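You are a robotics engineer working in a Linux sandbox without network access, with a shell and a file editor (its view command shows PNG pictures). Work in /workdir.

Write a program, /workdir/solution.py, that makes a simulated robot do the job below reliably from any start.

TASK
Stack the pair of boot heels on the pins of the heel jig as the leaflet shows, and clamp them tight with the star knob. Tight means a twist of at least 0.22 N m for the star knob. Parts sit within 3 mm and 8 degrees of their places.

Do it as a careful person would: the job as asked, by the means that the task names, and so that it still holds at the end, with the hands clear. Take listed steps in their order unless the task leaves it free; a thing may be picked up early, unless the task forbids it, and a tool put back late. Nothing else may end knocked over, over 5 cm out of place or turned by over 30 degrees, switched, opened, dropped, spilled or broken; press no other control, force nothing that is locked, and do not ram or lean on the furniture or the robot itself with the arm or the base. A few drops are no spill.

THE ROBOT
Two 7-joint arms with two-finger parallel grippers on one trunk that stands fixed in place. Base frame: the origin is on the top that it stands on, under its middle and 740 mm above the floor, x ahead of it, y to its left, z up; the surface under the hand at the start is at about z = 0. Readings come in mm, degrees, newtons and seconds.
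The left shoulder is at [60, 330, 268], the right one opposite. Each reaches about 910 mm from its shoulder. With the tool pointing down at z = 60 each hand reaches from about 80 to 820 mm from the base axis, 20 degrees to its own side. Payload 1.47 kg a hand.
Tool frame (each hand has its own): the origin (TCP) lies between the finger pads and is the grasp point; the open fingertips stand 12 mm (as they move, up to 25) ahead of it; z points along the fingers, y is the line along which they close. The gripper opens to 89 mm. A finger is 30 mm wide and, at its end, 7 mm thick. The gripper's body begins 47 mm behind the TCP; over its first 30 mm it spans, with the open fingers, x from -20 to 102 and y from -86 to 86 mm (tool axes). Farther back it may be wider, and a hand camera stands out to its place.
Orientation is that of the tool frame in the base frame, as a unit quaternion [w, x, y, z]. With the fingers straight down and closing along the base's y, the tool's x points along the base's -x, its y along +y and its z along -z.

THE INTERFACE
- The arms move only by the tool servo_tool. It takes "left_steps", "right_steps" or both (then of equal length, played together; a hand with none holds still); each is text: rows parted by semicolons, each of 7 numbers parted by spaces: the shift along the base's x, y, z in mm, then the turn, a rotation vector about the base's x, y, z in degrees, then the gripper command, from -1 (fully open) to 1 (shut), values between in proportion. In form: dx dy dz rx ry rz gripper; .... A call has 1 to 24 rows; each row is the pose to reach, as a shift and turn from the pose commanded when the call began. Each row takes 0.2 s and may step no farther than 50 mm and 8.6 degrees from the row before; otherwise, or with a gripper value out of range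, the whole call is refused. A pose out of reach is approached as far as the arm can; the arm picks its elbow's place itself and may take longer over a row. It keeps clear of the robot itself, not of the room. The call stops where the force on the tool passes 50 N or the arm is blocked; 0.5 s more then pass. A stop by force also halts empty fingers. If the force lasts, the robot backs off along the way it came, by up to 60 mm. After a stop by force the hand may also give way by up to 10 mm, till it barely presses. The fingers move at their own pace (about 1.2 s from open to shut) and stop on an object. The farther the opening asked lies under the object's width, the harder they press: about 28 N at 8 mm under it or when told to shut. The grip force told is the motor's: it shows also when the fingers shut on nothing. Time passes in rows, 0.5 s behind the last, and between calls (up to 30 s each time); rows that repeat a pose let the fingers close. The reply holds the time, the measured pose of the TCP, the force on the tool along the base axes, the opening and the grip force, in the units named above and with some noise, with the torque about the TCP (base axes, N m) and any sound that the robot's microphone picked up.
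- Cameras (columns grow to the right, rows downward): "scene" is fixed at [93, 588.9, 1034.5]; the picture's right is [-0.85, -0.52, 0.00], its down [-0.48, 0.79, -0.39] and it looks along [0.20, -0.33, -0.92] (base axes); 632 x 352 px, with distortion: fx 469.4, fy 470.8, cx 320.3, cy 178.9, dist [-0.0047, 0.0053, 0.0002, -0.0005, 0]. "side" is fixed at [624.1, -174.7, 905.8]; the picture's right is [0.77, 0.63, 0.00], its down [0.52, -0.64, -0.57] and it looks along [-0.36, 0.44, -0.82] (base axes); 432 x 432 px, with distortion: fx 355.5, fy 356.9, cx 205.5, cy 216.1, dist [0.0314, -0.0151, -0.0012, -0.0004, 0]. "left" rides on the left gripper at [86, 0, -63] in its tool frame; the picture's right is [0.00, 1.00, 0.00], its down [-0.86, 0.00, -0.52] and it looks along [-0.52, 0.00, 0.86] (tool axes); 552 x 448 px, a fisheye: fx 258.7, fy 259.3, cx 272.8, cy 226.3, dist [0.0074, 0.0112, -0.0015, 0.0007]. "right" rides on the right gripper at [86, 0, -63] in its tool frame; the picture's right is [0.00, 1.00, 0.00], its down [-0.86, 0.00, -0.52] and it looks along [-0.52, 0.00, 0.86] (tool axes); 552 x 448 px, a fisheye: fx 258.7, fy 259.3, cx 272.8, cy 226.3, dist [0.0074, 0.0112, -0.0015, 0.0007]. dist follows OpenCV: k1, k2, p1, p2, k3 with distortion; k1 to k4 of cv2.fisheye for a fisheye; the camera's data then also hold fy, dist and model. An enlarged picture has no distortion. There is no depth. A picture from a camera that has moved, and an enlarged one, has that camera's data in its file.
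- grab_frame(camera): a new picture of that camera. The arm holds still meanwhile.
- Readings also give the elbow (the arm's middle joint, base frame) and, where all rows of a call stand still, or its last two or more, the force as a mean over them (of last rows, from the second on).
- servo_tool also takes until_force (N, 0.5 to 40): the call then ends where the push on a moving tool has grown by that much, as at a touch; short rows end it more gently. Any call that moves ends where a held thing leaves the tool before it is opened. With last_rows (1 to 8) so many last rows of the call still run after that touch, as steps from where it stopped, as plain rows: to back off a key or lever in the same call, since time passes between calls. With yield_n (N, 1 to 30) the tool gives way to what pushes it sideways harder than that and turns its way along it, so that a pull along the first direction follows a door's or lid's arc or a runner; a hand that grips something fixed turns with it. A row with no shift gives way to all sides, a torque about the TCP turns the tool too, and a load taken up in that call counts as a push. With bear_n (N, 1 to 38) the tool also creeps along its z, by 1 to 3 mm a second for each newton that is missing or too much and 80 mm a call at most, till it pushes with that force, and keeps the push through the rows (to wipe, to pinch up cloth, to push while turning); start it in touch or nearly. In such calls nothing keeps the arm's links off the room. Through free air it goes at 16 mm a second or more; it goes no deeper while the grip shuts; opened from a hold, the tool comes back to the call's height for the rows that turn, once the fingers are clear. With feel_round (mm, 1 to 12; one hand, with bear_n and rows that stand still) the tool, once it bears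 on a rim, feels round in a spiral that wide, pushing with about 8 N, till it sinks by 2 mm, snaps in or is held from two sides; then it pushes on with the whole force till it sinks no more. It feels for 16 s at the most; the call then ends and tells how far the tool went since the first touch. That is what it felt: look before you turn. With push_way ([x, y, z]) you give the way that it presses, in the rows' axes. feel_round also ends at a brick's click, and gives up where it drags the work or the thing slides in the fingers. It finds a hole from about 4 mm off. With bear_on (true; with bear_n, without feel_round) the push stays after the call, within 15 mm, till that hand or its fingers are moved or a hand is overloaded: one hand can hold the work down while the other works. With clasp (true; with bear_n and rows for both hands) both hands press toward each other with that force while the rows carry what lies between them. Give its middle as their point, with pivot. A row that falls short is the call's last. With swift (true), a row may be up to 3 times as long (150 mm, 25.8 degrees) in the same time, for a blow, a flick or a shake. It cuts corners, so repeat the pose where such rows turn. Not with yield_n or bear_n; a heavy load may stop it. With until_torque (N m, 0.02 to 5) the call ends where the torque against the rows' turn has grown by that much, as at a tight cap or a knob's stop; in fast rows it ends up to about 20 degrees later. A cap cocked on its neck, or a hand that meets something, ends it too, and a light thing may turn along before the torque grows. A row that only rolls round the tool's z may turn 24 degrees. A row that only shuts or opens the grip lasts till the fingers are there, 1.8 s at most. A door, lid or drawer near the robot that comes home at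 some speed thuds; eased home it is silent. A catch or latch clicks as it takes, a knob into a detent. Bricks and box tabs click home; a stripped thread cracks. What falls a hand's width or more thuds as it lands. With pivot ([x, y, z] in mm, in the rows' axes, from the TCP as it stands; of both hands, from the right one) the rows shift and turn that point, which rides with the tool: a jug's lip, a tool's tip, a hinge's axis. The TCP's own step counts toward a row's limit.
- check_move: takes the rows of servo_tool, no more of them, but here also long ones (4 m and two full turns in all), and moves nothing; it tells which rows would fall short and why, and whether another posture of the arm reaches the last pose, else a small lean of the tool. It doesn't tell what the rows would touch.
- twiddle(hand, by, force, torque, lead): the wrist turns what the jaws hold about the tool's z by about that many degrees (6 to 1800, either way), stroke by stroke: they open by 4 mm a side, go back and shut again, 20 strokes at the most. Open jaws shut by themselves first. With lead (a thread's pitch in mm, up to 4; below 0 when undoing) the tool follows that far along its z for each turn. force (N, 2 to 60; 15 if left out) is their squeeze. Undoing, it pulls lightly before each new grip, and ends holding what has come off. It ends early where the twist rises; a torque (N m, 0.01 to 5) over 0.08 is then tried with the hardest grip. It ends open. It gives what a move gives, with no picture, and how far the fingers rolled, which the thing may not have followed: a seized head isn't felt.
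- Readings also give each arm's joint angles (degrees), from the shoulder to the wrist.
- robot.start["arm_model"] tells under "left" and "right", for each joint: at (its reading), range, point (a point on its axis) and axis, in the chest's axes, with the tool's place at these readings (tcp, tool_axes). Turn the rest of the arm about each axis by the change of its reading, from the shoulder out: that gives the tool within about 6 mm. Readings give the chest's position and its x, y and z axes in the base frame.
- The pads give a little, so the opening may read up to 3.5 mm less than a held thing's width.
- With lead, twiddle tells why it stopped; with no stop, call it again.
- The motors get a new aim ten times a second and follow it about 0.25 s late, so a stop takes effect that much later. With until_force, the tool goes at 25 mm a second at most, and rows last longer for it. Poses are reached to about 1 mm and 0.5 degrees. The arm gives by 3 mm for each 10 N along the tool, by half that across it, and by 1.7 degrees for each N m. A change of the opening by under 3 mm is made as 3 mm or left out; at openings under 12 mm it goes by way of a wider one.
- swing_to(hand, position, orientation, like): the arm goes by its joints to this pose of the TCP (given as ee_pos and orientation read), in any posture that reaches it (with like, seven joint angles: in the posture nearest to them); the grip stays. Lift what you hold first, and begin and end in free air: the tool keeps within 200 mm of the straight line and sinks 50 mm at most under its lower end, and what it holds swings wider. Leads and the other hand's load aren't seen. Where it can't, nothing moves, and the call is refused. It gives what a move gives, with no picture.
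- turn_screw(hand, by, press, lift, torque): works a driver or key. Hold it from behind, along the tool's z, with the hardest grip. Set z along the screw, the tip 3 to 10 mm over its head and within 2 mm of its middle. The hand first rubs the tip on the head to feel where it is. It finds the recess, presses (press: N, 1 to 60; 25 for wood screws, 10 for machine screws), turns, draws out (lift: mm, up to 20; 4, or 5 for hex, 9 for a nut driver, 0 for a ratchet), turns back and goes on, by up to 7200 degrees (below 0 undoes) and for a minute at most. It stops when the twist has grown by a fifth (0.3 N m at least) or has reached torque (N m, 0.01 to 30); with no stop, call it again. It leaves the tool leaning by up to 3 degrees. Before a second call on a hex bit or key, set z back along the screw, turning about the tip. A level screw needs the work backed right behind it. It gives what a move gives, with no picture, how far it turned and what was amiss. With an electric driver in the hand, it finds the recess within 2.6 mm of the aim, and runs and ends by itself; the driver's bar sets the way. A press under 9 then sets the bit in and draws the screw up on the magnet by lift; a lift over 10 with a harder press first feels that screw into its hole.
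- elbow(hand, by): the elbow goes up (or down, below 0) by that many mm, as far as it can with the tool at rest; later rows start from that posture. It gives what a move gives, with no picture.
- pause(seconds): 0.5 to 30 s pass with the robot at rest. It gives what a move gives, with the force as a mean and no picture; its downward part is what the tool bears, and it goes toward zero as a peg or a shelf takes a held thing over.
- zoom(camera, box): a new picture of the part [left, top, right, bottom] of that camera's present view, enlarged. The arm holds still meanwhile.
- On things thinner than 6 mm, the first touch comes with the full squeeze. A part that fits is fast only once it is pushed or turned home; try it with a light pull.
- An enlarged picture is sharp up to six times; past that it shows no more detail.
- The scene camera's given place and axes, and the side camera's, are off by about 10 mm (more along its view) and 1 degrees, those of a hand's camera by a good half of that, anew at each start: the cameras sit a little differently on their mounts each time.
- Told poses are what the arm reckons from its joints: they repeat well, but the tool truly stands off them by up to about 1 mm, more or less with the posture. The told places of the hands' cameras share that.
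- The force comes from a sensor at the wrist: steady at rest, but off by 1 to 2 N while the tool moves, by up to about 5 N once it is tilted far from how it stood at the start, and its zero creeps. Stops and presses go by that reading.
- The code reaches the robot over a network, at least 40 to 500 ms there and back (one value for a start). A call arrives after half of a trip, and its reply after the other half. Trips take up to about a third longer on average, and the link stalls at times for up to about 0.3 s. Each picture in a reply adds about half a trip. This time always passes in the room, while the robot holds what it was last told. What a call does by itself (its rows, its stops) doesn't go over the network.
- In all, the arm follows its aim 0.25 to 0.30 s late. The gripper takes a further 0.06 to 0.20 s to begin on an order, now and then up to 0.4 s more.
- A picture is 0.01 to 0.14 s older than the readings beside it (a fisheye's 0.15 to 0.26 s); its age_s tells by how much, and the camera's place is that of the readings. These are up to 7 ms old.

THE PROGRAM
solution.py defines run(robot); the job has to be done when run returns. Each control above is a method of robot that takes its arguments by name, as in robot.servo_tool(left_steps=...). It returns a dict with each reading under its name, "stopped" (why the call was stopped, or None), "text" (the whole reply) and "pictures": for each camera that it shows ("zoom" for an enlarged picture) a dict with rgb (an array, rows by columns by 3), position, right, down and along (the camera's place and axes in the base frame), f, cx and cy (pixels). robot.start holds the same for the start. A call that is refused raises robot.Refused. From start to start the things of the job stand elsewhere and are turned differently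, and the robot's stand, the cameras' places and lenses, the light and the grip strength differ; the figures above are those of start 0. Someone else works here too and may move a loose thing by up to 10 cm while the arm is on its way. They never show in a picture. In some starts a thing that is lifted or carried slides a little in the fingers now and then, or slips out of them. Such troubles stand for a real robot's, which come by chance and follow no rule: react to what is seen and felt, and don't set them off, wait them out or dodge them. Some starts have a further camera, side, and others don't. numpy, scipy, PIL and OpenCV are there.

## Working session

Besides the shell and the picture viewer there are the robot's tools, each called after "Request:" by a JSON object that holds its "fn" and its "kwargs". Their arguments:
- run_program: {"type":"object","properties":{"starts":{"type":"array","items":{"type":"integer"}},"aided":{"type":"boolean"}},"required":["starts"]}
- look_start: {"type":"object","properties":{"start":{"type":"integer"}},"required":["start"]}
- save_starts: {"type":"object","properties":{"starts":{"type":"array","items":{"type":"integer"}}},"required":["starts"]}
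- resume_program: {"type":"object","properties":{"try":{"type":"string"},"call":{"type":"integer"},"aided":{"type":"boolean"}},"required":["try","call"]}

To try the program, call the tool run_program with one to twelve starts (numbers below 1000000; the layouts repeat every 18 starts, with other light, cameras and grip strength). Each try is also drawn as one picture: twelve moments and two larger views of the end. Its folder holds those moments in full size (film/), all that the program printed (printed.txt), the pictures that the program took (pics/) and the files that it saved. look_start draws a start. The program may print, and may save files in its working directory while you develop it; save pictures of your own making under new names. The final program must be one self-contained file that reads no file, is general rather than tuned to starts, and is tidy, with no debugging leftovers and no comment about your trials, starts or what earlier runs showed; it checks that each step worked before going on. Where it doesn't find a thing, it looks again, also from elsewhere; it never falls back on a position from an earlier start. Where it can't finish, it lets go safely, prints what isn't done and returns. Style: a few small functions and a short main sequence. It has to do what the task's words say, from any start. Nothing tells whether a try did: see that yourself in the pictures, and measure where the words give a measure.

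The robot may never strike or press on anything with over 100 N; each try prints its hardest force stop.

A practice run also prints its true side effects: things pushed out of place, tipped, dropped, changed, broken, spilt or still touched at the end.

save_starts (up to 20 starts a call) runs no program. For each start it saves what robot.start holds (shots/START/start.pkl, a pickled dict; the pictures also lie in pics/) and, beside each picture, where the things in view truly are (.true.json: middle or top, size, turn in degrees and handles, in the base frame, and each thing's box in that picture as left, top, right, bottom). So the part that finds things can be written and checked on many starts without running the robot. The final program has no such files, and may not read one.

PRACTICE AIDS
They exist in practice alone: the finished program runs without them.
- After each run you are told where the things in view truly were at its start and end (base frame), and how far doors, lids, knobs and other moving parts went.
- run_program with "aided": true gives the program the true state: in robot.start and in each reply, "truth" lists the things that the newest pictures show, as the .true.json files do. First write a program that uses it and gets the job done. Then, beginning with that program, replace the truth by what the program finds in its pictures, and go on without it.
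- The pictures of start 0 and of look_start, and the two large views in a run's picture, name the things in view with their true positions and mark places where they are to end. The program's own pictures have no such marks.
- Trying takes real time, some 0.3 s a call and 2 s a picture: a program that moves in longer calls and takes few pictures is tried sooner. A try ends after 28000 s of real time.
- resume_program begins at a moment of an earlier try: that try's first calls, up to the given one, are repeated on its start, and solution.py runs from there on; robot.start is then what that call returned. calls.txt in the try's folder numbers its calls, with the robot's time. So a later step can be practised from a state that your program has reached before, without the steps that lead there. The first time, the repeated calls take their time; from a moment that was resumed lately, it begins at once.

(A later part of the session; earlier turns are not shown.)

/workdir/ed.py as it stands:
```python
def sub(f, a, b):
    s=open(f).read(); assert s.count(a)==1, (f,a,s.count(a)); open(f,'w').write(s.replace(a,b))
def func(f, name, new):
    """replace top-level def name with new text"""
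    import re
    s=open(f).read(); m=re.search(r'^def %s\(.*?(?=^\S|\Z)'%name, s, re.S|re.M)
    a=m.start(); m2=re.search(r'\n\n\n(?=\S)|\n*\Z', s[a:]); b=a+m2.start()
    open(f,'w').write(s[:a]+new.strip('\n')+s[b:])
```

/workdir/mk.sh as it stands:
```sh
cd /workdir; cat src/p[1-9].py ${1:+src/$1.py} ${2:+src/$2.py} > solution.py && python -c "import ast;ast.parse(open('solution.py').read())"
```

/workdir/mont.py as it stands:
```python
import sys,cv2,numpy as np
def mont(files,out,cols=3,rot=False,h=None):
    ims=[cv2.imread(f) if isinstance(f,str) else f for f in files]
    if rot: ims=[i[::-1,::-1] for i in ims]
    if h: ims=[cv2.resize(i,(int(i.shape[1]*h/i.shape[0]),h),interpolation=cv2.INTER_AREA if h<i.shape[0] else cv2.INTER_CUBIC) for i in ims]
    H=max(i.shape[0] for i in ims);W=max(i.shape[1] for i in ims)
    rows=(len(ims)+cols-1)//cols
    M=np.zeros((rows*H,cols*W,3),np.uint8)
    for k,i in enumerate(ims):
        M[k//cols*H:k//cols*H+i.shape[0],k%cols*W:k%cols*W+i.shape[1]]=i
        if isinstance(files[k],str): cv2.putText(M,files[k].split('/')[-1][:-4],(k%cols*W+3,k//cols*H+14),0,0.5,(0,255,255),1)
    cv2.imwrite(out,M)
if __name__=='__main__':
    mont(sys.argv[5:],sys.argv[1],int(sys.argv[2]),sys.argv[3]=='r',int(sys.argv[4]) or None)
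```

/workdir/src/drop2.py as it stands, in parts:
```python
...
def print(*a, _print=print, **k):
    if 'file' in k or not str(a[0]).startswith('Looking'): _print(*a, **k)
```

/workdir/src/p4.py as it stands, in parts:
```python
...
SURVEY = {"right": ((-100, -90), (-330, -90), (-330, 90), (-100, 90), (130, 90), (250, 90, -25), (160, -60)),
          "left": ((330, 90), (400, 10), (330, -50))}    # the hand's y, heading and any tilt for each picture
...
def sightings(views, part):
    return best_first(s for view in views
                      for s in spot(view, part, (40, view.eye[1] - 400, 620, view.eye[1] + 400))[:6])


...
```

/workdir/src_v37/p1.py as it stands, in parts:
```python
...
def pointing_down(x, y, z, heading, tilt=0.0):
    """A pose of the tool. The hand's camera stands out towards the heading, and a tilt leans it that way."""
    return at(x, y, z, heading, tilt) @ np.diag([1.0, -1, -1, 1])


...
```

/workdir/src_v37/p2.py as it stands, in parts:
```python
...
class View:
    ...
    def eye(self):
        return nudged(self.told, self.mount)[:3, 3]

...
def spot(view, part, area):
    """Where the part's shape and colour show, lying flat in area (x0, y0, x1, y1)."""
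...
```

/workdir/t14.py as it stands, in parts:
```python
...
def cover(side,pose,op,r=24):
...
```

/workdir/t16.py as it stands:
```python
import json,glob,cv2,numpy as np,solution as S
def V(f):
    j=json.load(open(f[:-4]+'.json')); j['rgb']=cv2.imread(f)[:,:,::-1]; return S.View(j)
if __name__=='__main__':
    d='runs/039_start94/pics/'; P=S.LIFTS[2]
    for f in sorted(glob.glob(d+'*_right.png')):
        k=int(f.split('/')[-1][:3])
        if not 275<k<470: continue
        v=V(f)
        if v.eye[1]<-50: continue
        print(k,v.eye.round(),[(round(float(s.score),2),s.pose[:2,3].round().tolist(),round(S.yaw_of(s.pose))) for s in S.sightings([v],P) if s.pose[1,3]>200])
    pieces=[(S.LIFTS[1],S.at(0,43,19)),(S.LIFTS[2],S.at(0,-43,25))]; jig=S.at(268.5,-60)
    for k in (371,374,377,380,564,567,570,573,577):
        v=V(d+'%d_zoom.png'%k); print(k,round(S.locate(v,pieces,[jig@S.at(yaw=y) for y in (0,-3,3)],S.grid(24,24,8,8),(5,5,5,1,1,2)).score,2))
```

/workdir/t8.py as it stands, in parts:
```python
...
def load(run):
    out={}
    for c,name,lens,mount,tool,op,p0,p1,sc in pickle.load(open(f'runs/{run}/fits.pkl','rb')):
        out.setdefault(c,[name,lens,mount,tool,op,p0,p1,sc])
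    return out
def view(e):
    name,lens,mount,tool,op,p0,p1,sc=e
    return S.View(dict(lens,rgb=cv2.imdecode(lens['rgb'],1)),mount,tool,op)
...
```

Request:
{"fn": "run_program", "kwargs": {"starts": [0,1,2,4,9,14]}}

```text
start 0: the program ran to its end; ended at 1899 s after 1179 calls; force stops 0; side effects: none; picture: runs/042_start0/film.png
truly, at the start (base frame, mm): rubber top piece middle [264.0, 489.0, 25.0], turned -75.0 degrees; rubber top piece middle [166.0, -65.0, 25.0], turned -96.0 degrees; dark leather lift middle [206.0, 372.0, 24.0], turned -69.0 degrees; dark leather lift middle [181.0, 26.0, 24.0], turned -99.0 degrees; pale leather lift middle [176.0, 460.0, 24.0], turned -72.0 degrees; pale leather lift middle [257.0, -80.0, 24.0], turned -99.0 degrees; fibre seat lift middle [292.0, 401.0, 24.0], turned -72.0 degrees; fibre seat lift middle [271.0, 11.0, 24.0], turned -102.0 degrees; press plate middle [428.0, 125.0, 18.0], turned -120.0 degrees; brass spacer middle [487.0, -88.0, 5.0], turned 70.0 degrees; star knob middle [423.0, 280.0, 14.0], turned -68.0 degrees; wooden block middle [428.0, 125.0, 7.0], turned -120.0 degrees; lift board middle [218.0, -27.0, 11.0], turned -99.0 degrees; heel leaflet middle [621.0, 245.0, 133.0], turned -91.0 degrees; die spring middle [421.0, -202.0, 31.0], turned 90.0 degrees; hook punch middle [315.0, -202.0, 31.0], turned 90.0 degrees
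truly, at the end (base frame, mm): rubber top piece middle [319.0, 233.0, 16.0], turned -90.0 degrees; rubber top piece middle [319.0, 147.0, 16.0], turned -90.0 degrees; dark leather lift middle [319.0, 233.0, 22.0], turned 90.0 degrees; dark leather lift middle [319.0, 147.0, 22.0], turned -90.0 degrees; pale leather lift middle [318.0, 147.0, 28.0], turned -90.0 degrees; pale leather lift middle [295.0, 34.0, 36.0], turned 73.0 degrees; fibre seat lift middle [292.0, 402.0, 24.0], turned -70.0 degrees; fibre seat lift middle [271.0, 8.0, 24.0], turned -104.0 degrees; press plate middle [428.0, 125.0, 18.0], turned -120.0 degrees; brass spacer middle [487.0, -88.0, 5.0], turned 70.0 degrees; star knob middle [423.0, 280.0, 14.0], turned -68.0 degrees
Stopped: the pale leather lift was not found. Still to do: put on the pale leather lift, put on the fibre seat lift, put on the fibre seat lift, put on the press plate, put on the brass spacer, put on the star knob, tighten the star knob.

start 1: the program ran to its end; ended at 1702 s after 961 calls; force stops 0; side effects: none; picture: runs/042_start1/film.png
truly, at the start (base frame, mm): rubber top piece middle [272.0, 580.0, 25.0], turned -105.0 degrees; rubber top piece middle [251.0, 19.0, 25.0], turned -79.0 degrees; dark leather lift middle [162.0, 509.0, 24.0], turned -99.0 degrees; dark leather lift middle [238.0, 110.0, 24.0], turned -82.0 degrees; pale leather lift middle [181.0, 599.0, 24.0], turned -102.0 degrees; pale leather lift middle [342.0, 32.0, 24.0], turned -82.0 degrees; fibre seat lift middle [252.0, 490.0, 24.0], turned -102.0 degrees; fibre seat lift middle [328.0, 123.0, 24.0], turned -85.0 degrees; press plate middle [394.0, 430.0, 18.0], turned -69.0 degrees; brass spacer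 middle [224.0, 394.0, 5.0], turned 86.0 degrees; star knob middle [547.0, 51.0, 14.0], turned 177.0 degrees; die spring middle [421.0, -102.0, 31.0], turned 90.0 degrees; hook punch middle [315.0, -102.0, 31.0], turned 90.0 degrees; lift board middle [289.0, 71.0, 11.0], turned -82.0 degrees; nylon collar middle [365.0, -102.0, 14.0], turned 90.0 degrees; eyelet punch middle [315.0, -146.0, 31.0], turned 90.0 degrees
truly, at the end (base frame, mm): rubber top piece middle [319.0, 333.0, 16.0], turned -90.0 degrees; rubber top piece middle [318.0, 247.0, 15.0], turned -91.0 degrees; dark leather lift middle [319.0, 333.0, 22.0], turned 90.0 degrees; dark leather lift middle [318.0, 247.0, 22.0], turned 89.0 degrees; pale leather lift middle [318.0, 333.0, 28.0], turned -90.0 degrees; pale leather lift middle [318.0, 247.0, 28.0], turned -90.0 degrees; fibre seat lift middle [318.0, 333.0, 34.0], turned -90.0 degrees; fibre seat lift middle [318.0, 247.0, 34.0], turned -91.0 degrees; press plate middle [318.0, 290.0, 41.0], turned -90.0 degrees; brass spacer middle [319.0, 290.0, 50.0], turned 50.0 degrees; star knob middle [318.0, 290.0, 68.0], turned -16.0 degrees
Both heels are stacked and clamped tight.

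start 2: the program ran to its end; ended at 1239 s after 775 calls; force stops 0; side effects: none; picture: runs/042_start2/film.png
truly, at the start (base frame, mm): rubber top piece middle [263.0, 203.0, 25.0], turned -102.0 degrees; rubber top piece middle [260.0, -331.0, 25.0], turned -82.0 degrees; dark leather lift middle [157.0, 127.0, 24.0], turned -96.0 degrees; dark leather lift middle [252.0, -239.0, 24.0], turned -85.0 degrees; pale leather lift middle [171.0, 218.0, 24.0], turned -99.0 degrees; pale leather lift middle [351.0, -322.0, 24.0], turned -85.0 degrees; fibre seat lift middle [248.0, 113.0, 24.0], turned -99.0 degrees; fibre seat lift middle [343.0, -231.0, 24.0], turned -88.0 degrees; press plate middle [381.0, 13.0, 18.0], turned -68.0 degrees; brass spacer middle [116.0, -107.0, 5.0], turned -159.0 degrees; star knob middle [136.0, -26.0, 14.0], turned -125.0 degrees; heel leaflet middle [574.0, -60.0, 133.0], turned -88.0 degrees; wooden block middle [381.0, 13.0, 7.0], turned -68.0 degrees; lift board middle [301.0, -281.0, 11.0], turned -85.0 degrees; lift board middle [209.0, 165.0, 11.0], turned -99.0 degrees
truly, at the end (base frame, mm): rubber top piece middle [268.0, -17.0, 16.0], turned -90.0 degrees; rubber top piece middle [269.0, -103.0, 15.0], turned -90.0 degrees; dark leather lift middle [268.0, -17.0, 22.0], turned -89.0 degrees; dark leather lift middle [269.0, -103.0, 22.0], turned -89.0 degrees; pale leather lift middle [268.0, -17.0, 28.0], turned -89.0 degrees; pale leather lift middle [268.0, -103.0, 28.0], turned -91.0 degrees; fibre seat lift middle [268.0, -17.0, 34.0], turned -89.0 degrees; fibre seat lift middle [268.0, -103.0, 34.0], turned -91.0 degrees; press plate middle [268.0, -60.0, 41.0], turned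 -90.0 degrees; brass spacer middle [268.0, -61.0, 50.0], turned 162.0 degrees; star knob middle [268.0, -60.0, 68.0], turned 172.0 degrees
Both heels are stacked and clamped tight.

start 4: the program ran to its end; ended at 1067 s after 570 calls; force stops 1, the hardest at 57 N; side effects: none; picture: runs/042_start4/film.png
truly, at the start (base frame, mm): rubber top piece middle [326.0, 260.0, 25.0], turned -101.0 degrees; rubber top piece middle [256.0, -321.0, 25.0], turned -96.0 degrees; dark leather lift middle [221.0, 182.0, 24.0], turned -95.0 degrees; dark leather lift middle [269.0, -230.0, 24.0], turned -99.0 degrees; pale leather lift middle [234.0, 273.0, 24.0], turned -98.0 degrees; pale leather lift middle [346.0, -335.0, 24.0], turned -99.0 degrees; fibre seat lift middle [312.0, 169.0, 24.0], turned -98.0 degrees; fibre seat lift middle [360.0, -244.0, 24.0], turned -102.0 degrees; press plate middle [387.0, -35.0, 18.0], turned -88.0 degrees; brass spacer middle [164.0, -178.0, 5.0], turned -57.0 degrees; star knob middle [117.0, 58.0, 14.0], turned 27.0 degrees; heel leaflet middle [549.0, -103.0, 133.0], turned -90.0 degrees; wooden block middle [387.0, -35.0, 7.0], turned -88.0 degrees; lift board middle [273.0, 221.0, 11.0], turned -98.0 degrees
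truly, at the end (base frame, mm): rubber top piece middle [288.0, -100.0, 41.0], turned -94.0 degrees; rubber top piece middle [250.0, -84.0, 32.0], turned -98.0 degrees; dark leather lift middle [221.0, 182.0, 24.0], turned -95.0 degrees; dark leather lift middle [269.0, -230.0, 24.0], turned -99.0 degrees; pale leather lift middle [234.0, 273.0, 24.0], turned -98.0 degrees; pale leather lift middle [346.0, -335.0, 24.0], turned -99.0 degrees; fibre seat lift middle [312.0, 169.0, 24.0], turned -98.0 degrees; fibre seat lift middle [360.0, -244.0, 24.0], turned -102.0 degrees; press plate middle [387.0, -35.0, 18.0], turned -88.0 degrees; brass spacer middle [164.0, -178.0, 5.0], turned -57.0 degrees; star knob middle [117.0, 58.0, 14.0], turned 27.0 degrees
Stopped: the rubber top piece was not found. Still to do: put on the rubber top piece, put on the rubber top piece, put on the dark leather lift, put on the dark leather lift, put on the pale leather lift, put on the pale leather lift, put on the fibre seat lift, put on the fibre seat lift, put on the press plate, put on the brass spacer, put on the star knob, tighten the star knob.

start 9: the program ran to its end; ended at 1449 s after 880 calls; force stops 0; side effects: none; picture: runs/042_start9/film.png
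truly, at the start (base frame, mm): rubber top piece middle [411.0, 314.0, 25.0], turned -93.0 degrees; rubber top piece middle [232.0, -262.0, 25.0], turned -98.0 degrees; dark leather lift middle [319.0, 223.0, 24.0], turned -87.0 degrees; dark leather lift middle [250.0, -171.0, 24.0], turned -101.0 degrees; pale leather lift middle [319.0, 314.0, 24.0], turned -90.0 degrees; pale leather lift middle [322.0, -279.0, 24.0], turned -101.0 degrees; fibre seat lift middle [410.0, 222.0, 24.0], turned -90.0 degrees; fibre seat lift middle [339.0, -189.0, 24.0], turned -104.0 degrees; press plate middle [416.0, 82.0, 18.0], turned -85.0 degrees; brass spacer middle [90.0, 181.0, 5.0], turned 82.0 degrees; star knob middle [455.0, -52.0, 14.0], turned 68.0 degrees; lift board middle [364.0, 268.0, 11.0], turned -90.0 degrees; wooden block middle [416.0, 82.0, 7.0], turned -85.0 degrees; heel leaflet middle [612.0, -63.0, 133.0], turned -93.0 degrees; lift board middle [285.0, -225.0, 11.0], turned -101.0 degrees
truly, at the end (base frame, mm): rubber top piece middle [319.0, 33.0, 16.0], turned -90.0 degrees; rubber top piece middle [319.0, -53.0, 15.0], turned 90.0 degrees; dark leather lift middle [319.0, 33.0, 22.0], turned -90.0 degrees; dark leather lift middle [319.0, -53.0, 22.0], turned 90.0 degrees; pale leather lift middle [319.0, 33.0, 28.0], turned -89.0 degrees; pale leather lift middle [319.0, -53.0, 28.0], turned -90.0 degrees; fibre seat lift middle [318.0, 33.0, 34.0], turned -89.0 degrees; fibre seat lift middle [318.0, -53.0, 34.0], turned -90.0 degrees; press plate middle [318.0, -10.0, 41.0], turned -89.0 degrees; brass spacer middle [318.0, -9.0, 50.0], turned -172.0 degrees; star knob middle [318.0, -10.0, 68.0], turned -147.0 degrees
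Both heels are stacked and clamped tight.

start 14: the program ran to its end; ended at 2003 s after 1249 calls; force stops 0; side effects: none; picture: runs/042_start14/film.png
truly, at the start (base frame, mm): rubber top piece middle [207.0, 210.0, 25.0], turned -79.0 degrees; rubber top piece middle [249.0, -340.0, 25.0], turned -88.0 degrees; dark leather lift middle [140.0, 98.0, 24.0], turned -73.0 degrees; dark leather lift middle [251.0, -248.0, 24.0], turned -91.0 degrees; pale leather lift middle [118.0, 187.0, 24.0], turned -76.0 degrees; pale leather lift middle [340.0, -342.0, 24.0], turned -91.0 degrees; fibre seat lift middle [229.0, 120.0, 24.0], turned -76.0 degrees; fibre seat lift middle [342.0, -250.0, 24.0], turned -94.0 degrees; press plate middle [367.0, -29.0, 18.0], turned -89.0 degrees; brass spacer middle [92.0, -52.0, 5.0], turned -138.0 degrees; star knob middle [369.0, -148.0, 14.0], turned 14.0 degrees; heel leaflet middle [579.0, -90.0, 133.0], turned -88.0 degrees; wooden block middle [367.0, -29.0, 7.0], turned -89.0 degrees; lift board middle [295.0, -295.0, 11.0], turned -91.0 degrees; lift board middle [173.0, 154.0, 11.0], turned -76.0 degrees; die spring middle [371.0, -452.0, 31.0], turned 90.0 degrees
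truly, at the end (base frame, mm): rubber top piece middle [269.0, -17.0, 15.0], turned -89.0 degrees; rubber top piece middle [269.0, -103.0, 15.0], turned -90.0 degrees; dark leather lift middle [269.0, -17.0, 22.0], turned -89.0 degrees; dark leather lift middle [269.0, -103.0, 22.0], turned -90.0 degrees; pale leather lift middle [268.0, -17.0, 28.0], turned -90.0 degrees; pale leather lift middle [268.0, -103.0, 28.0], turned -90.0 degrees; fibre seat lift middle [268.0, -17.0, 34.0], turned -90.0 degrees; fibre seat lift middle [268.0, -103.0, 34.0], turned -90.0 degrees; press plate middle [268.0, -59.0, 41.0], turned -91.0 degrees; brass spacer middle [16.0, -107.0, 5.0], turned -139.0 degrees; star knob middle [369.0, -148.0, 14.0], turned 14.0 degrees
Stopped: the brass spacer was not found. Still to do: put on the brass spacer, put on the star knob, tighten the star knob.
```

```bash
cd /workdir && d=runs/042_start14; awk '/FIND press/{c++} c>=1' $d/dbg.txt | grep -E "FIND|exam|FALLEN|stopped: stopped \(|plan" | cut -c1-130 | head -14; for d in runs/042_*; do echo "== $d drops $(grep -c DROP $d/dbg.txt)"; grep -E '!! (fetch|thread_on)|50 N|blocked' $d/dbg.txt | sed -E 's/^ *[0-9]+ +[0-9]+ +//; s/!! (fetch|thread_on) //; s/; the comm.*//' | cut -c1-100| sort | uniq -c | sort -rn | head -8; done
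```

```text
629   912 FIND press plate 1.00 [368.   -27.85  14.  ] 90
632   921   plan right cost 53 w 52 head 90 tilt 0 seat 90
634   922   exam 0.94 [366.96 -28.67  13.08] [-0.82  1.04 -0.92  0.    0.    0.66] lean 0
637   928   exam 0.95 [366.92 -28.65  13.04] [ 0.02  0.04 -0.03  0.    0.   -0.02] lean 0
661   959 FIND brass spacer 0.89 [ 90.   -51.06   0.  ] 15
664   966   plan right cost 4 w 24 head 105 tilt 0 seat 60
666   967   exam 0.95 [ 91.99 -51.6   -0.85] [ 1.78 -1.04 -0.85  0.    0.   -3.77] lean 0
670   974   !! examine the brass spacer is not where it was seen
699  1022   FALLEN? [ 92.4 -51.3   0. ] []
711  1045   FALLEN? [ 92.4 -51.3   0. ] []
725  1073 FIND brass spacer 0.53 [ 211.26 -493.94   23.35] 0
728  1082   plan right cost 68 w 24 head -90 tilt 6 seat 60
730  1083   !! examine the brass spacer is not where it was seen
770  1144   FALLEN? [ 264.67 -449.75   42.81] []
== runs/042_start0 drops 5
     13 the pale leather lift is not where it was seen
      2 the pale leather lift is out of reach
      1 the pale leather lift was not found
== runs/042_start1 drops 8
      2 something is in the way beside the dark leather lift
      1 the fingers missed the rubber top piece
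      1 the dark leather lift is not where it was seen
== runs/042_start14 drops 8
      3 the brass spacer is not where it was seen
      1 the brass spacer was not found
== runs/042_start2 drops 8
      1 something is in the way beside the rubber top piece
== runs/042_start4 drops 1
      3 the rubber top piece is not where it was seen
      1 the rubber top piece was not found
      1 the rubber top piece has slid in the fingers
      1 the right arm stopped: stopped in row 2 (right hand): the force on the tool passed its limit at 57 N
      1 something is in the way beside the rubber top piece
== runs/042_start9 drops 8
      1 the fingers missed the rubber top piece
      1 something is in the way above the fibre seat lift
```

```bash
cd /workdir && d=runs/042_start1; grep -E "FIND dark|exam|DROP dark" $d/dbg.txt | awk '/FIND dark/{c++} c>=1' | head -20 | cut -c1-130;  d=runs/042_start9; grep -E "FIND|exam|DROP" $d/dbg.txt | head -9 | cut -c1-130
```

```text
250   407 FIND dark leather lift 0.96 [220.   121.37  21.  ] 14
256   418   exam 0.96 [219.98 122.38  20.83] [ 0.22  0.99 -0.17  0.    0.   -1.93] lean 0
260   425   exam 0.99 [220.03 122.61  20.91] [0.09 0.21 0.08 0.   0.   0.02] lean 0
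270   440 DROP dark leather lift way [229.18 133.84  95.88]
293   472 FIND dark leather lift 0.81 [233.82 183.76  -0.64] -24
298   480   exam 0.99 [234.79 182.51   4.58] [ 1.4  -0.73  5.22 -8.   -5.19 -0.12] lean 10
303   485   exam 0.97 [234.61 182.4    4.4 ] [-0.14 -0.16 -0.19 -0.05  0.03  0.04] lean 10
307   492   exam 0.98 [234.99 182.75   4.44] [ 0.21  0.47  0.09 -0.03  0.01 -0.02] lean 10
331   528 FIND dark leather lift 0.86 [235.13 182.68   2.88] -24
336   538   exam 0.91 [234.88 182.49   4.5 ] [-0.15 -0.29  1.62 -8.19 -5.59 -0.03] lean 10
342   546   exam 0.93 [236.08 181.21   4.64] [ 1.63 -0.67 -0.12  0.36  0.32 -0.37] lean 9
345   553   exam 0.82 [235.85 181.35   4.51] [-0.28  0.05 -0.09 -0.02 -0.02 -0.02] lean 9
368   584 FIND dark leather lift 0.86 [235.13 182.68   2.88] -24
373   591   !! examine the dark leather lift is not where it was seen
398   640 FIND dark leather lift 0.95 [162.   508.57  21.  ] -11
403   649   exam 0.98 [162.66 509.19  20.68] [ 0.53  0.72 -0.32  0.    0.    1.6 ] lean 0
407   656   exam 0.97 [162.53 509.09  20.78] [-0.11 -0.12  0.1   0.    0.   -0.01] lean 0
412   666 DROP dark leather lift way [299.56 354.73  96.1 ]
465   760 FIND dark leather lift 0.66 [347.32 372.17   0.74] -66
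470   769   exam 0.89 [347.79 371.28  14.52] [  1.     0.07  13.78 -10.49 -17.33   5.18] lean 20
 30    52 FIND rubber top piece 1.04 [ 232.   -263.22   21.  ] -8
 35    60   exam 0.98 [ 231.45 -260.4    20.27] [-0.94  2.72 -0.73  0.    0.    0.08] lean 0
 39    67   exam 0.96 [ 231.35 -260.13   20.36] [-0.13  0.26  0.09  0.    0.   -0.01] lean 0
 44    76 DROP rubber top piece way [ 296.85 -103.29   97.41]
 67   107 FIND rubber top piece 0.86 [256.85 -70.09   3.91] 144
 92   141   exam 0.85 [257.98 -71.16  11.22] [ -1.54   0.19   7.31 -10.09  14.78   1.26] lean 18
 98   151   exam 0.95 [258.7  -70.28  10.45] [ 0.14 -0.98 -0.95  0.52 -1.95  0.03] lean 16
102   158   exam 0.96 [258.94 -70.45  10.19] [-0.23  0.05 -0.32  0.04  0.01 -0.03] lean 16
130   200 FIND rubber top piece 0.96 [260.   -72.38  21.  ] 144
```

```bash
cd /workdir && sh mk.sh && cat > t15.py <<'E'
import t14
from t14 import *
xs,ys=np.arange(-40,681,10),np.arange(-420,481,10)
t14.G=np.dstack([*np.meshgrid(xs,ys),np.full((len(ys),len(xs)),15)]).astype(float)
def draw(n):
    col=np.array([[0,0,0],[0,0,255],[0,255,255],[0,200,0],[0,120,0]],np.uint8)[np.minimum(n,4)]
    im=cv2.resize(col.transpose(1,0,2)[::-1,::-1],None,fx=5,fy=5,interpolation=0)
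    for y in (-200,0,200): cv2.line(im,(int((480-y)/2)+2,0),(int((480-y)/2)+2,999),(255,255,255))
    for x in (0,100,500,600): cv2.line(im,(0,int((680-x)/2)+2),(999,int((680-x)/2)+2),(255,255,255))
    return cv2.copyMakeBorder(im,3,3,3,3,0)
cv2.imwrite('v/m.png',np.hstack([draw(sum(cover('right',S.pointing_down(x,y,290,*h),88.9,20).astype(int) for y,*h in S.SURVEY['right'])) for x in (330,280,380)]))
E
python t15.py; cp v/m.png v/a.png; d=runs/042_start14/pics; python mont.py v/m.png 4 n 300 $(ls $d/*_right.png | awk -F/ '{split($4,a,"_"); if (a[1]+0>725 && a[1]+0<765) print}' | head -8); cat > t17.py <<'E'
from t16 import *
import sys
fs=sorted(glob.glob('runs/042_start14/pics/*_right.png'),key=lambda f:int(f.split('/')[-1].split('_')[0]))
for f in fs:
    k=int(f.split('/')[-1].split('_')[0])
    if 725<k<900:
        v=V(f); print(k,v.eye.round(),[(round(float(s.score),2),s.pose[:2,3].round().tolist()) for s in S.spot(v,S.SPACER,(-40,-250,150,50))])
E
python t17.py | head -24
```

```text
730 [ 330. -185.  353.] [(0.75, [16.0, -98.0])]
732 [ 330. -415.  353.] [(0.7, [16.0, -94.0]), (0.45, [28.0, -104.0])]
734 [ 330. -243.  352.] []
736 [329. -14. 353.] [(0.71, [12.0, -110.0])]
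738 [329. 217. 353.] [(0.69, [8.0, -110.0]), (0.42, [20.0, -98.0])]
740 [323. 287. 383.] []
743 [373.  87. 352.] [(0.73, [10.0, -100.0])]
769 [ 279. -185.  352.] [(0.74, [16.0, -98.0])]
771 [ 310. -415.  353.] [(0.71, [16.0, -94.0]), (0.43, [28.0, -104.0])]
774 [ 310. -243.  352.] []
776 [280. -13. 353.] [(0.73, [10.0, -110.0])]
778 [281. 216. 353.] [(0.7, [8.0, -112.0]), (0.37, [18.0, -100.0])]
780 [280. 302. 384.] []
782 [323.  86. 352.] [(0.75, [12.0, -100.0])]
792 [ 380. -185.  353.] [(0.71, [16.0, -98.0]), (0.37, [30.0, -102.0])]
796 [ 380. -414.  353.] [(0.72, [14.0, -92.0]), (0.47, [26.0, -104.0])]
800 [ 380. -242.  352.] []
804 [380. -13. 353.] [(0.72, [12.0, -108.0])]
808 [379. 218. 352.] [(0.65, [8.0, -112.0]), (0.45, [20.0, -100.0])]
812 [361. 268. 383.] []
815 [422.  87. 353.] [(0.73, [10.0, -100.0])]
892 [ 330. -185.  353.] [(0.75, [16.0, -98.0])]
894 [ 330. -415.  353.] [(0.7, [16.0, -94.0]), (0.45, [26.0, -106.0])]
896 [ 330. -242.  353.] []
```

View /workdir/v/a.png

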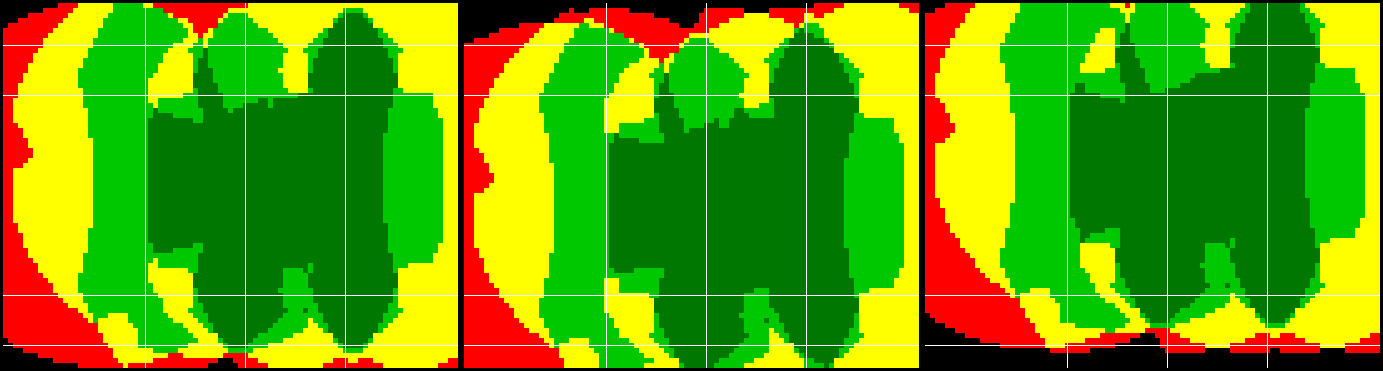

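View /workdir/v/m.png

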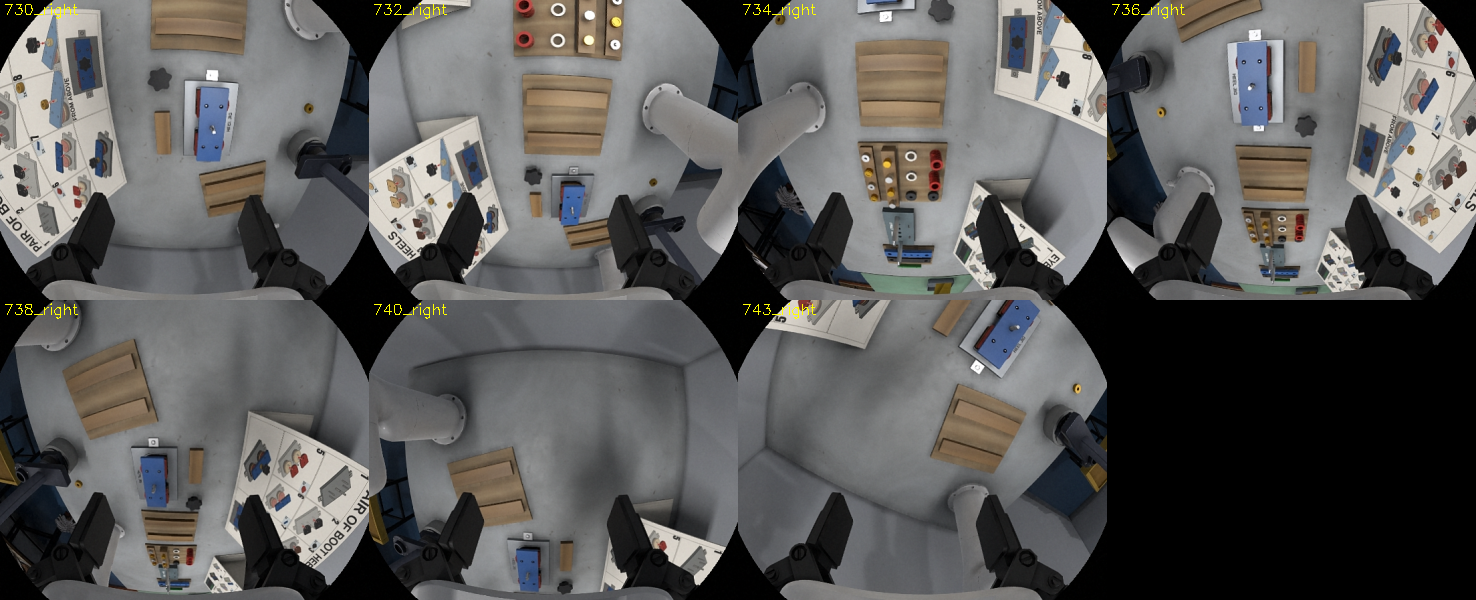

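```bash
cd /workdir && python - <<'E'
from ed import *
sub('src/p4.py','(40, view.eye[1] - 400, 620, view.eye[1] + 400)','(-40, view.eye[1] - 400, 680, view.eye[1] + 400)')
E
echo "268.5,-60 9 2" > resume.txt; sh mk.sh dbg resume2; sed -n '669,674p' runs/042_start14/calls.txt
```

```text
669 974.3 s pause
670 974.5 s zoom
671 977.8 s pause
672 979.4 s servo_tool
673 983.5 s swing_to
674 985.5 s servo_tool
```

Request:
{"fn": "resume_program", "kwargs": {"try": "042_start14", "call": 672}}

```text
start 14: the program ran to its end; ended at 1308 s after 114 calls; force stops 0; side effects: none; picture: runs/043_start14/film.png
truly, at the start (base frame, mm): rubber top piece middle [207.0, 210.0, 25.0], turned -79.0 degrees; rubber top piece middle [249.0, -340.0, 25.0], turned -88.0 degrees; dark leather lift middle [140.0, 98.0, 24.0], turned -73.0 degrees; dark leather lift middle [251.0, -248.0, 24.0], turned -91.0 degrees; pale leather lift middle [118.0, 187.0, 24.0], turned -76.0 degrees; pale leather lift middle [340.0, -342.0, 24.0], turned -91.0 degrees; fibre seat lift middle [229.0, 120.0, 24.0], turned -76.0 degrees; fibre seat lift middle [342.0, -250.0, 24.0], turned -94.0 degrees; press plate middle [367.0, -29.0, 18.0], turned -89.0 degrees; brass spacer middle [92.0, -52.0, 5.0], turned -138.0 degrees; star knob middle [369.0, -148.0, 14.0], turned 14.0 degrees; heel leaflet middle [579.0, -90.0, 133.0], turned -88.0 degrees; wooden block middle [367.0, -29.0, 7.0], turned -89.0 degrees; lift board middle [295.0, -295.0, 11.0], turned -91.0 degrees; lift board middle [173.0, 154.0, 11.0], turned -76.0 degrees; die spring middle [371.0, -452.0, 31.0], turned 90.0 degrees
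truly, at the end (base frame, mm): rubber top piece middle [269.0, -17.0, 16.0], turned -89.0 degrees; rubber top piece middle [269.0, -103.0, 15.0], turned -90.0 degrees; dark leather lift middle [269.0, -17.0, 22.0], turned -89.0 degrees; dark leather lift middle [269.0, -103.0, 22.0], turned -90.0 degrees; pale leather lift middle [268.0, -17.0, 28.0], turned -90.0 degrees; pale leather lift middle [268.0, -103.0, 28.0], turned -90.0 degrees; fibre seat lift middle [268.0, -17.0, 34.0], turned -90.0 degrees; fibre seat lift middle [268.0, -103.0, 34.0], turned -90.0 degrees; press plate middle [268.0, -59.0, 41.0], turned -91.0 degrees; brass spacer middle [268.0, -61.0, 50.0], turned -107.0 degrees; star knob middle [268.0, -60.0, 68.0], turned 53.0 degrees; wooden block middle [367.0, -29.0, 7.0], turned -89.0 degrees; lift board middle [173.0, 153.0, 11.0], turned -76.0 degrees; lift board middle [295.0, -295.0, 11.0], turned -91.0 degrees; heel leaflet middle [579.0, -90.0, 133.0], turned -88.0 degrees; hook punch middle [265.0, -452.0, 31.0], turned 90.0 degrees
```

```bash
cd /workdir && python - <<'E'
import pickle,cv2,numpy as np
from mont import mont
ims=[]
for d,name,calls in (('042_start1','dark leather lift',None),('042_start9','rubber top piece',None)):
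    L=pickle.load(open(f'runs/{d}/fits.pkl','rb'))
    L=[l for l in L if l[1]==name]
    print(d,[(l[0],round(l[8],2)) for l in L])
    pick=[l for l in L if l[8]>0.8]
    for l in [pick[i] for i in np.linspace(0,len(pick)-1,10).astype(int)]:
        im=cv2.imdecode(l[2]['rgb'],1)[:,:,::-1]; im=(255*(im/255)**0.6).astype(np.uint8); im=np.ascontiguousarray(im)
        cv2.putText(im,str(l[0]),(4,40),0,1.5,(0,255,255),3); ims.append(im)
mont(ims,'v/m.png',5,False,280)
E
grep -h -i -A12 '"rubber top piece"' shots/0/pics/*scene.true.json | tr -d ' \n' | cut -c1-500
```

```text
042_start1 [(256, np.float64(0.96)), (260, np.float64(0.99)), (275, np.float64(0.51)), (278, np.float64(0.77)), (298, np.float64(0.99)), (303, np.float64(0.97)), (307, np.float64(0.98)), (313, np.float64(0.52)), (316, np.float64(0.75)), (336, np.float64(0.91)), (342, np.float64(0.93)), (345, np.float64(0.82)), (359, np.float64(0.83)), (368, np.float64(0.88)), (373, np.float64(0.26)), (403, np.float64(0.98)), (407, np.float64(0.97)), (417, np.float64(0.37)), (420, np.float64(0.65)), (470, np.float64(0.89)), (475, np.float64(0.95)), (479, np.float64(0.95)), (485, np.float64(0.42)), (488, np.float64(0.65)), (516, np.float64(0.92)), (521, np.float64(0.9)), (525, np.float64(0.89)), (532, np.float64(0.61)), (535, np.float64(0.95)), (544, np.float64(0.86)), (607, np.float64(0.51))]
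042_start9 [(35, np.float64(0.98)), (39, np.float64(0.96)), (49, np.float64(0.64)), (52, np.float64(0.82)), (92, np.float64(0.85)), (98, np.float64(0.95)), (102, np.float64(0.96)), (112, np.float64(0.68)), (115, np.float64(0.79)), (135, np.float64(0.92)), (140, np.float64(0.91)), (144, np.float64(0.93)), (156, np.float64(0.87)), (165, np.float64(0.7)), (168, np.float64(0.79)), (175, np.float64(0.96)), (179, np.float64(0.98)), (190, np.float64(0.7)), (193, np.float64(0.78)), (216, np.float64(0.97)), (220, np.float64(0.95)), (228, np.float64(0.9)), (231, np.float64(0.98)), (240, np.float64(0.7)), (300, np.float64(0.84))]
{"time_s":0.0,"things":[{"name":"rubbertoppiece","centre":[264.0,489.0,25.0],"size":[53.0,60.0,7.0],"yaw":-75.0,"tilt":0,"foot_top_z":[21.0,28.0],"box":[258,268,289,297]},{"name":"rubbertoppiece","centre":[166.0,-65.0,25.0],"size":[53.0,60.0,7.0],"yaw":-96.0,"tilt":0,"foot_top_z":[21.0,28.0],"box":[410,95,438,119]},{"name":"darkleatherlift","centre":[206.0,372.0,24.0],"size":[54.0,61.0,6.0],"yaw":-69.0,"tilt":0,"foot_top_z":[21.0,27.0],"box":[310,237,339,263]},{"name":"darkleatherlift","centre":
```

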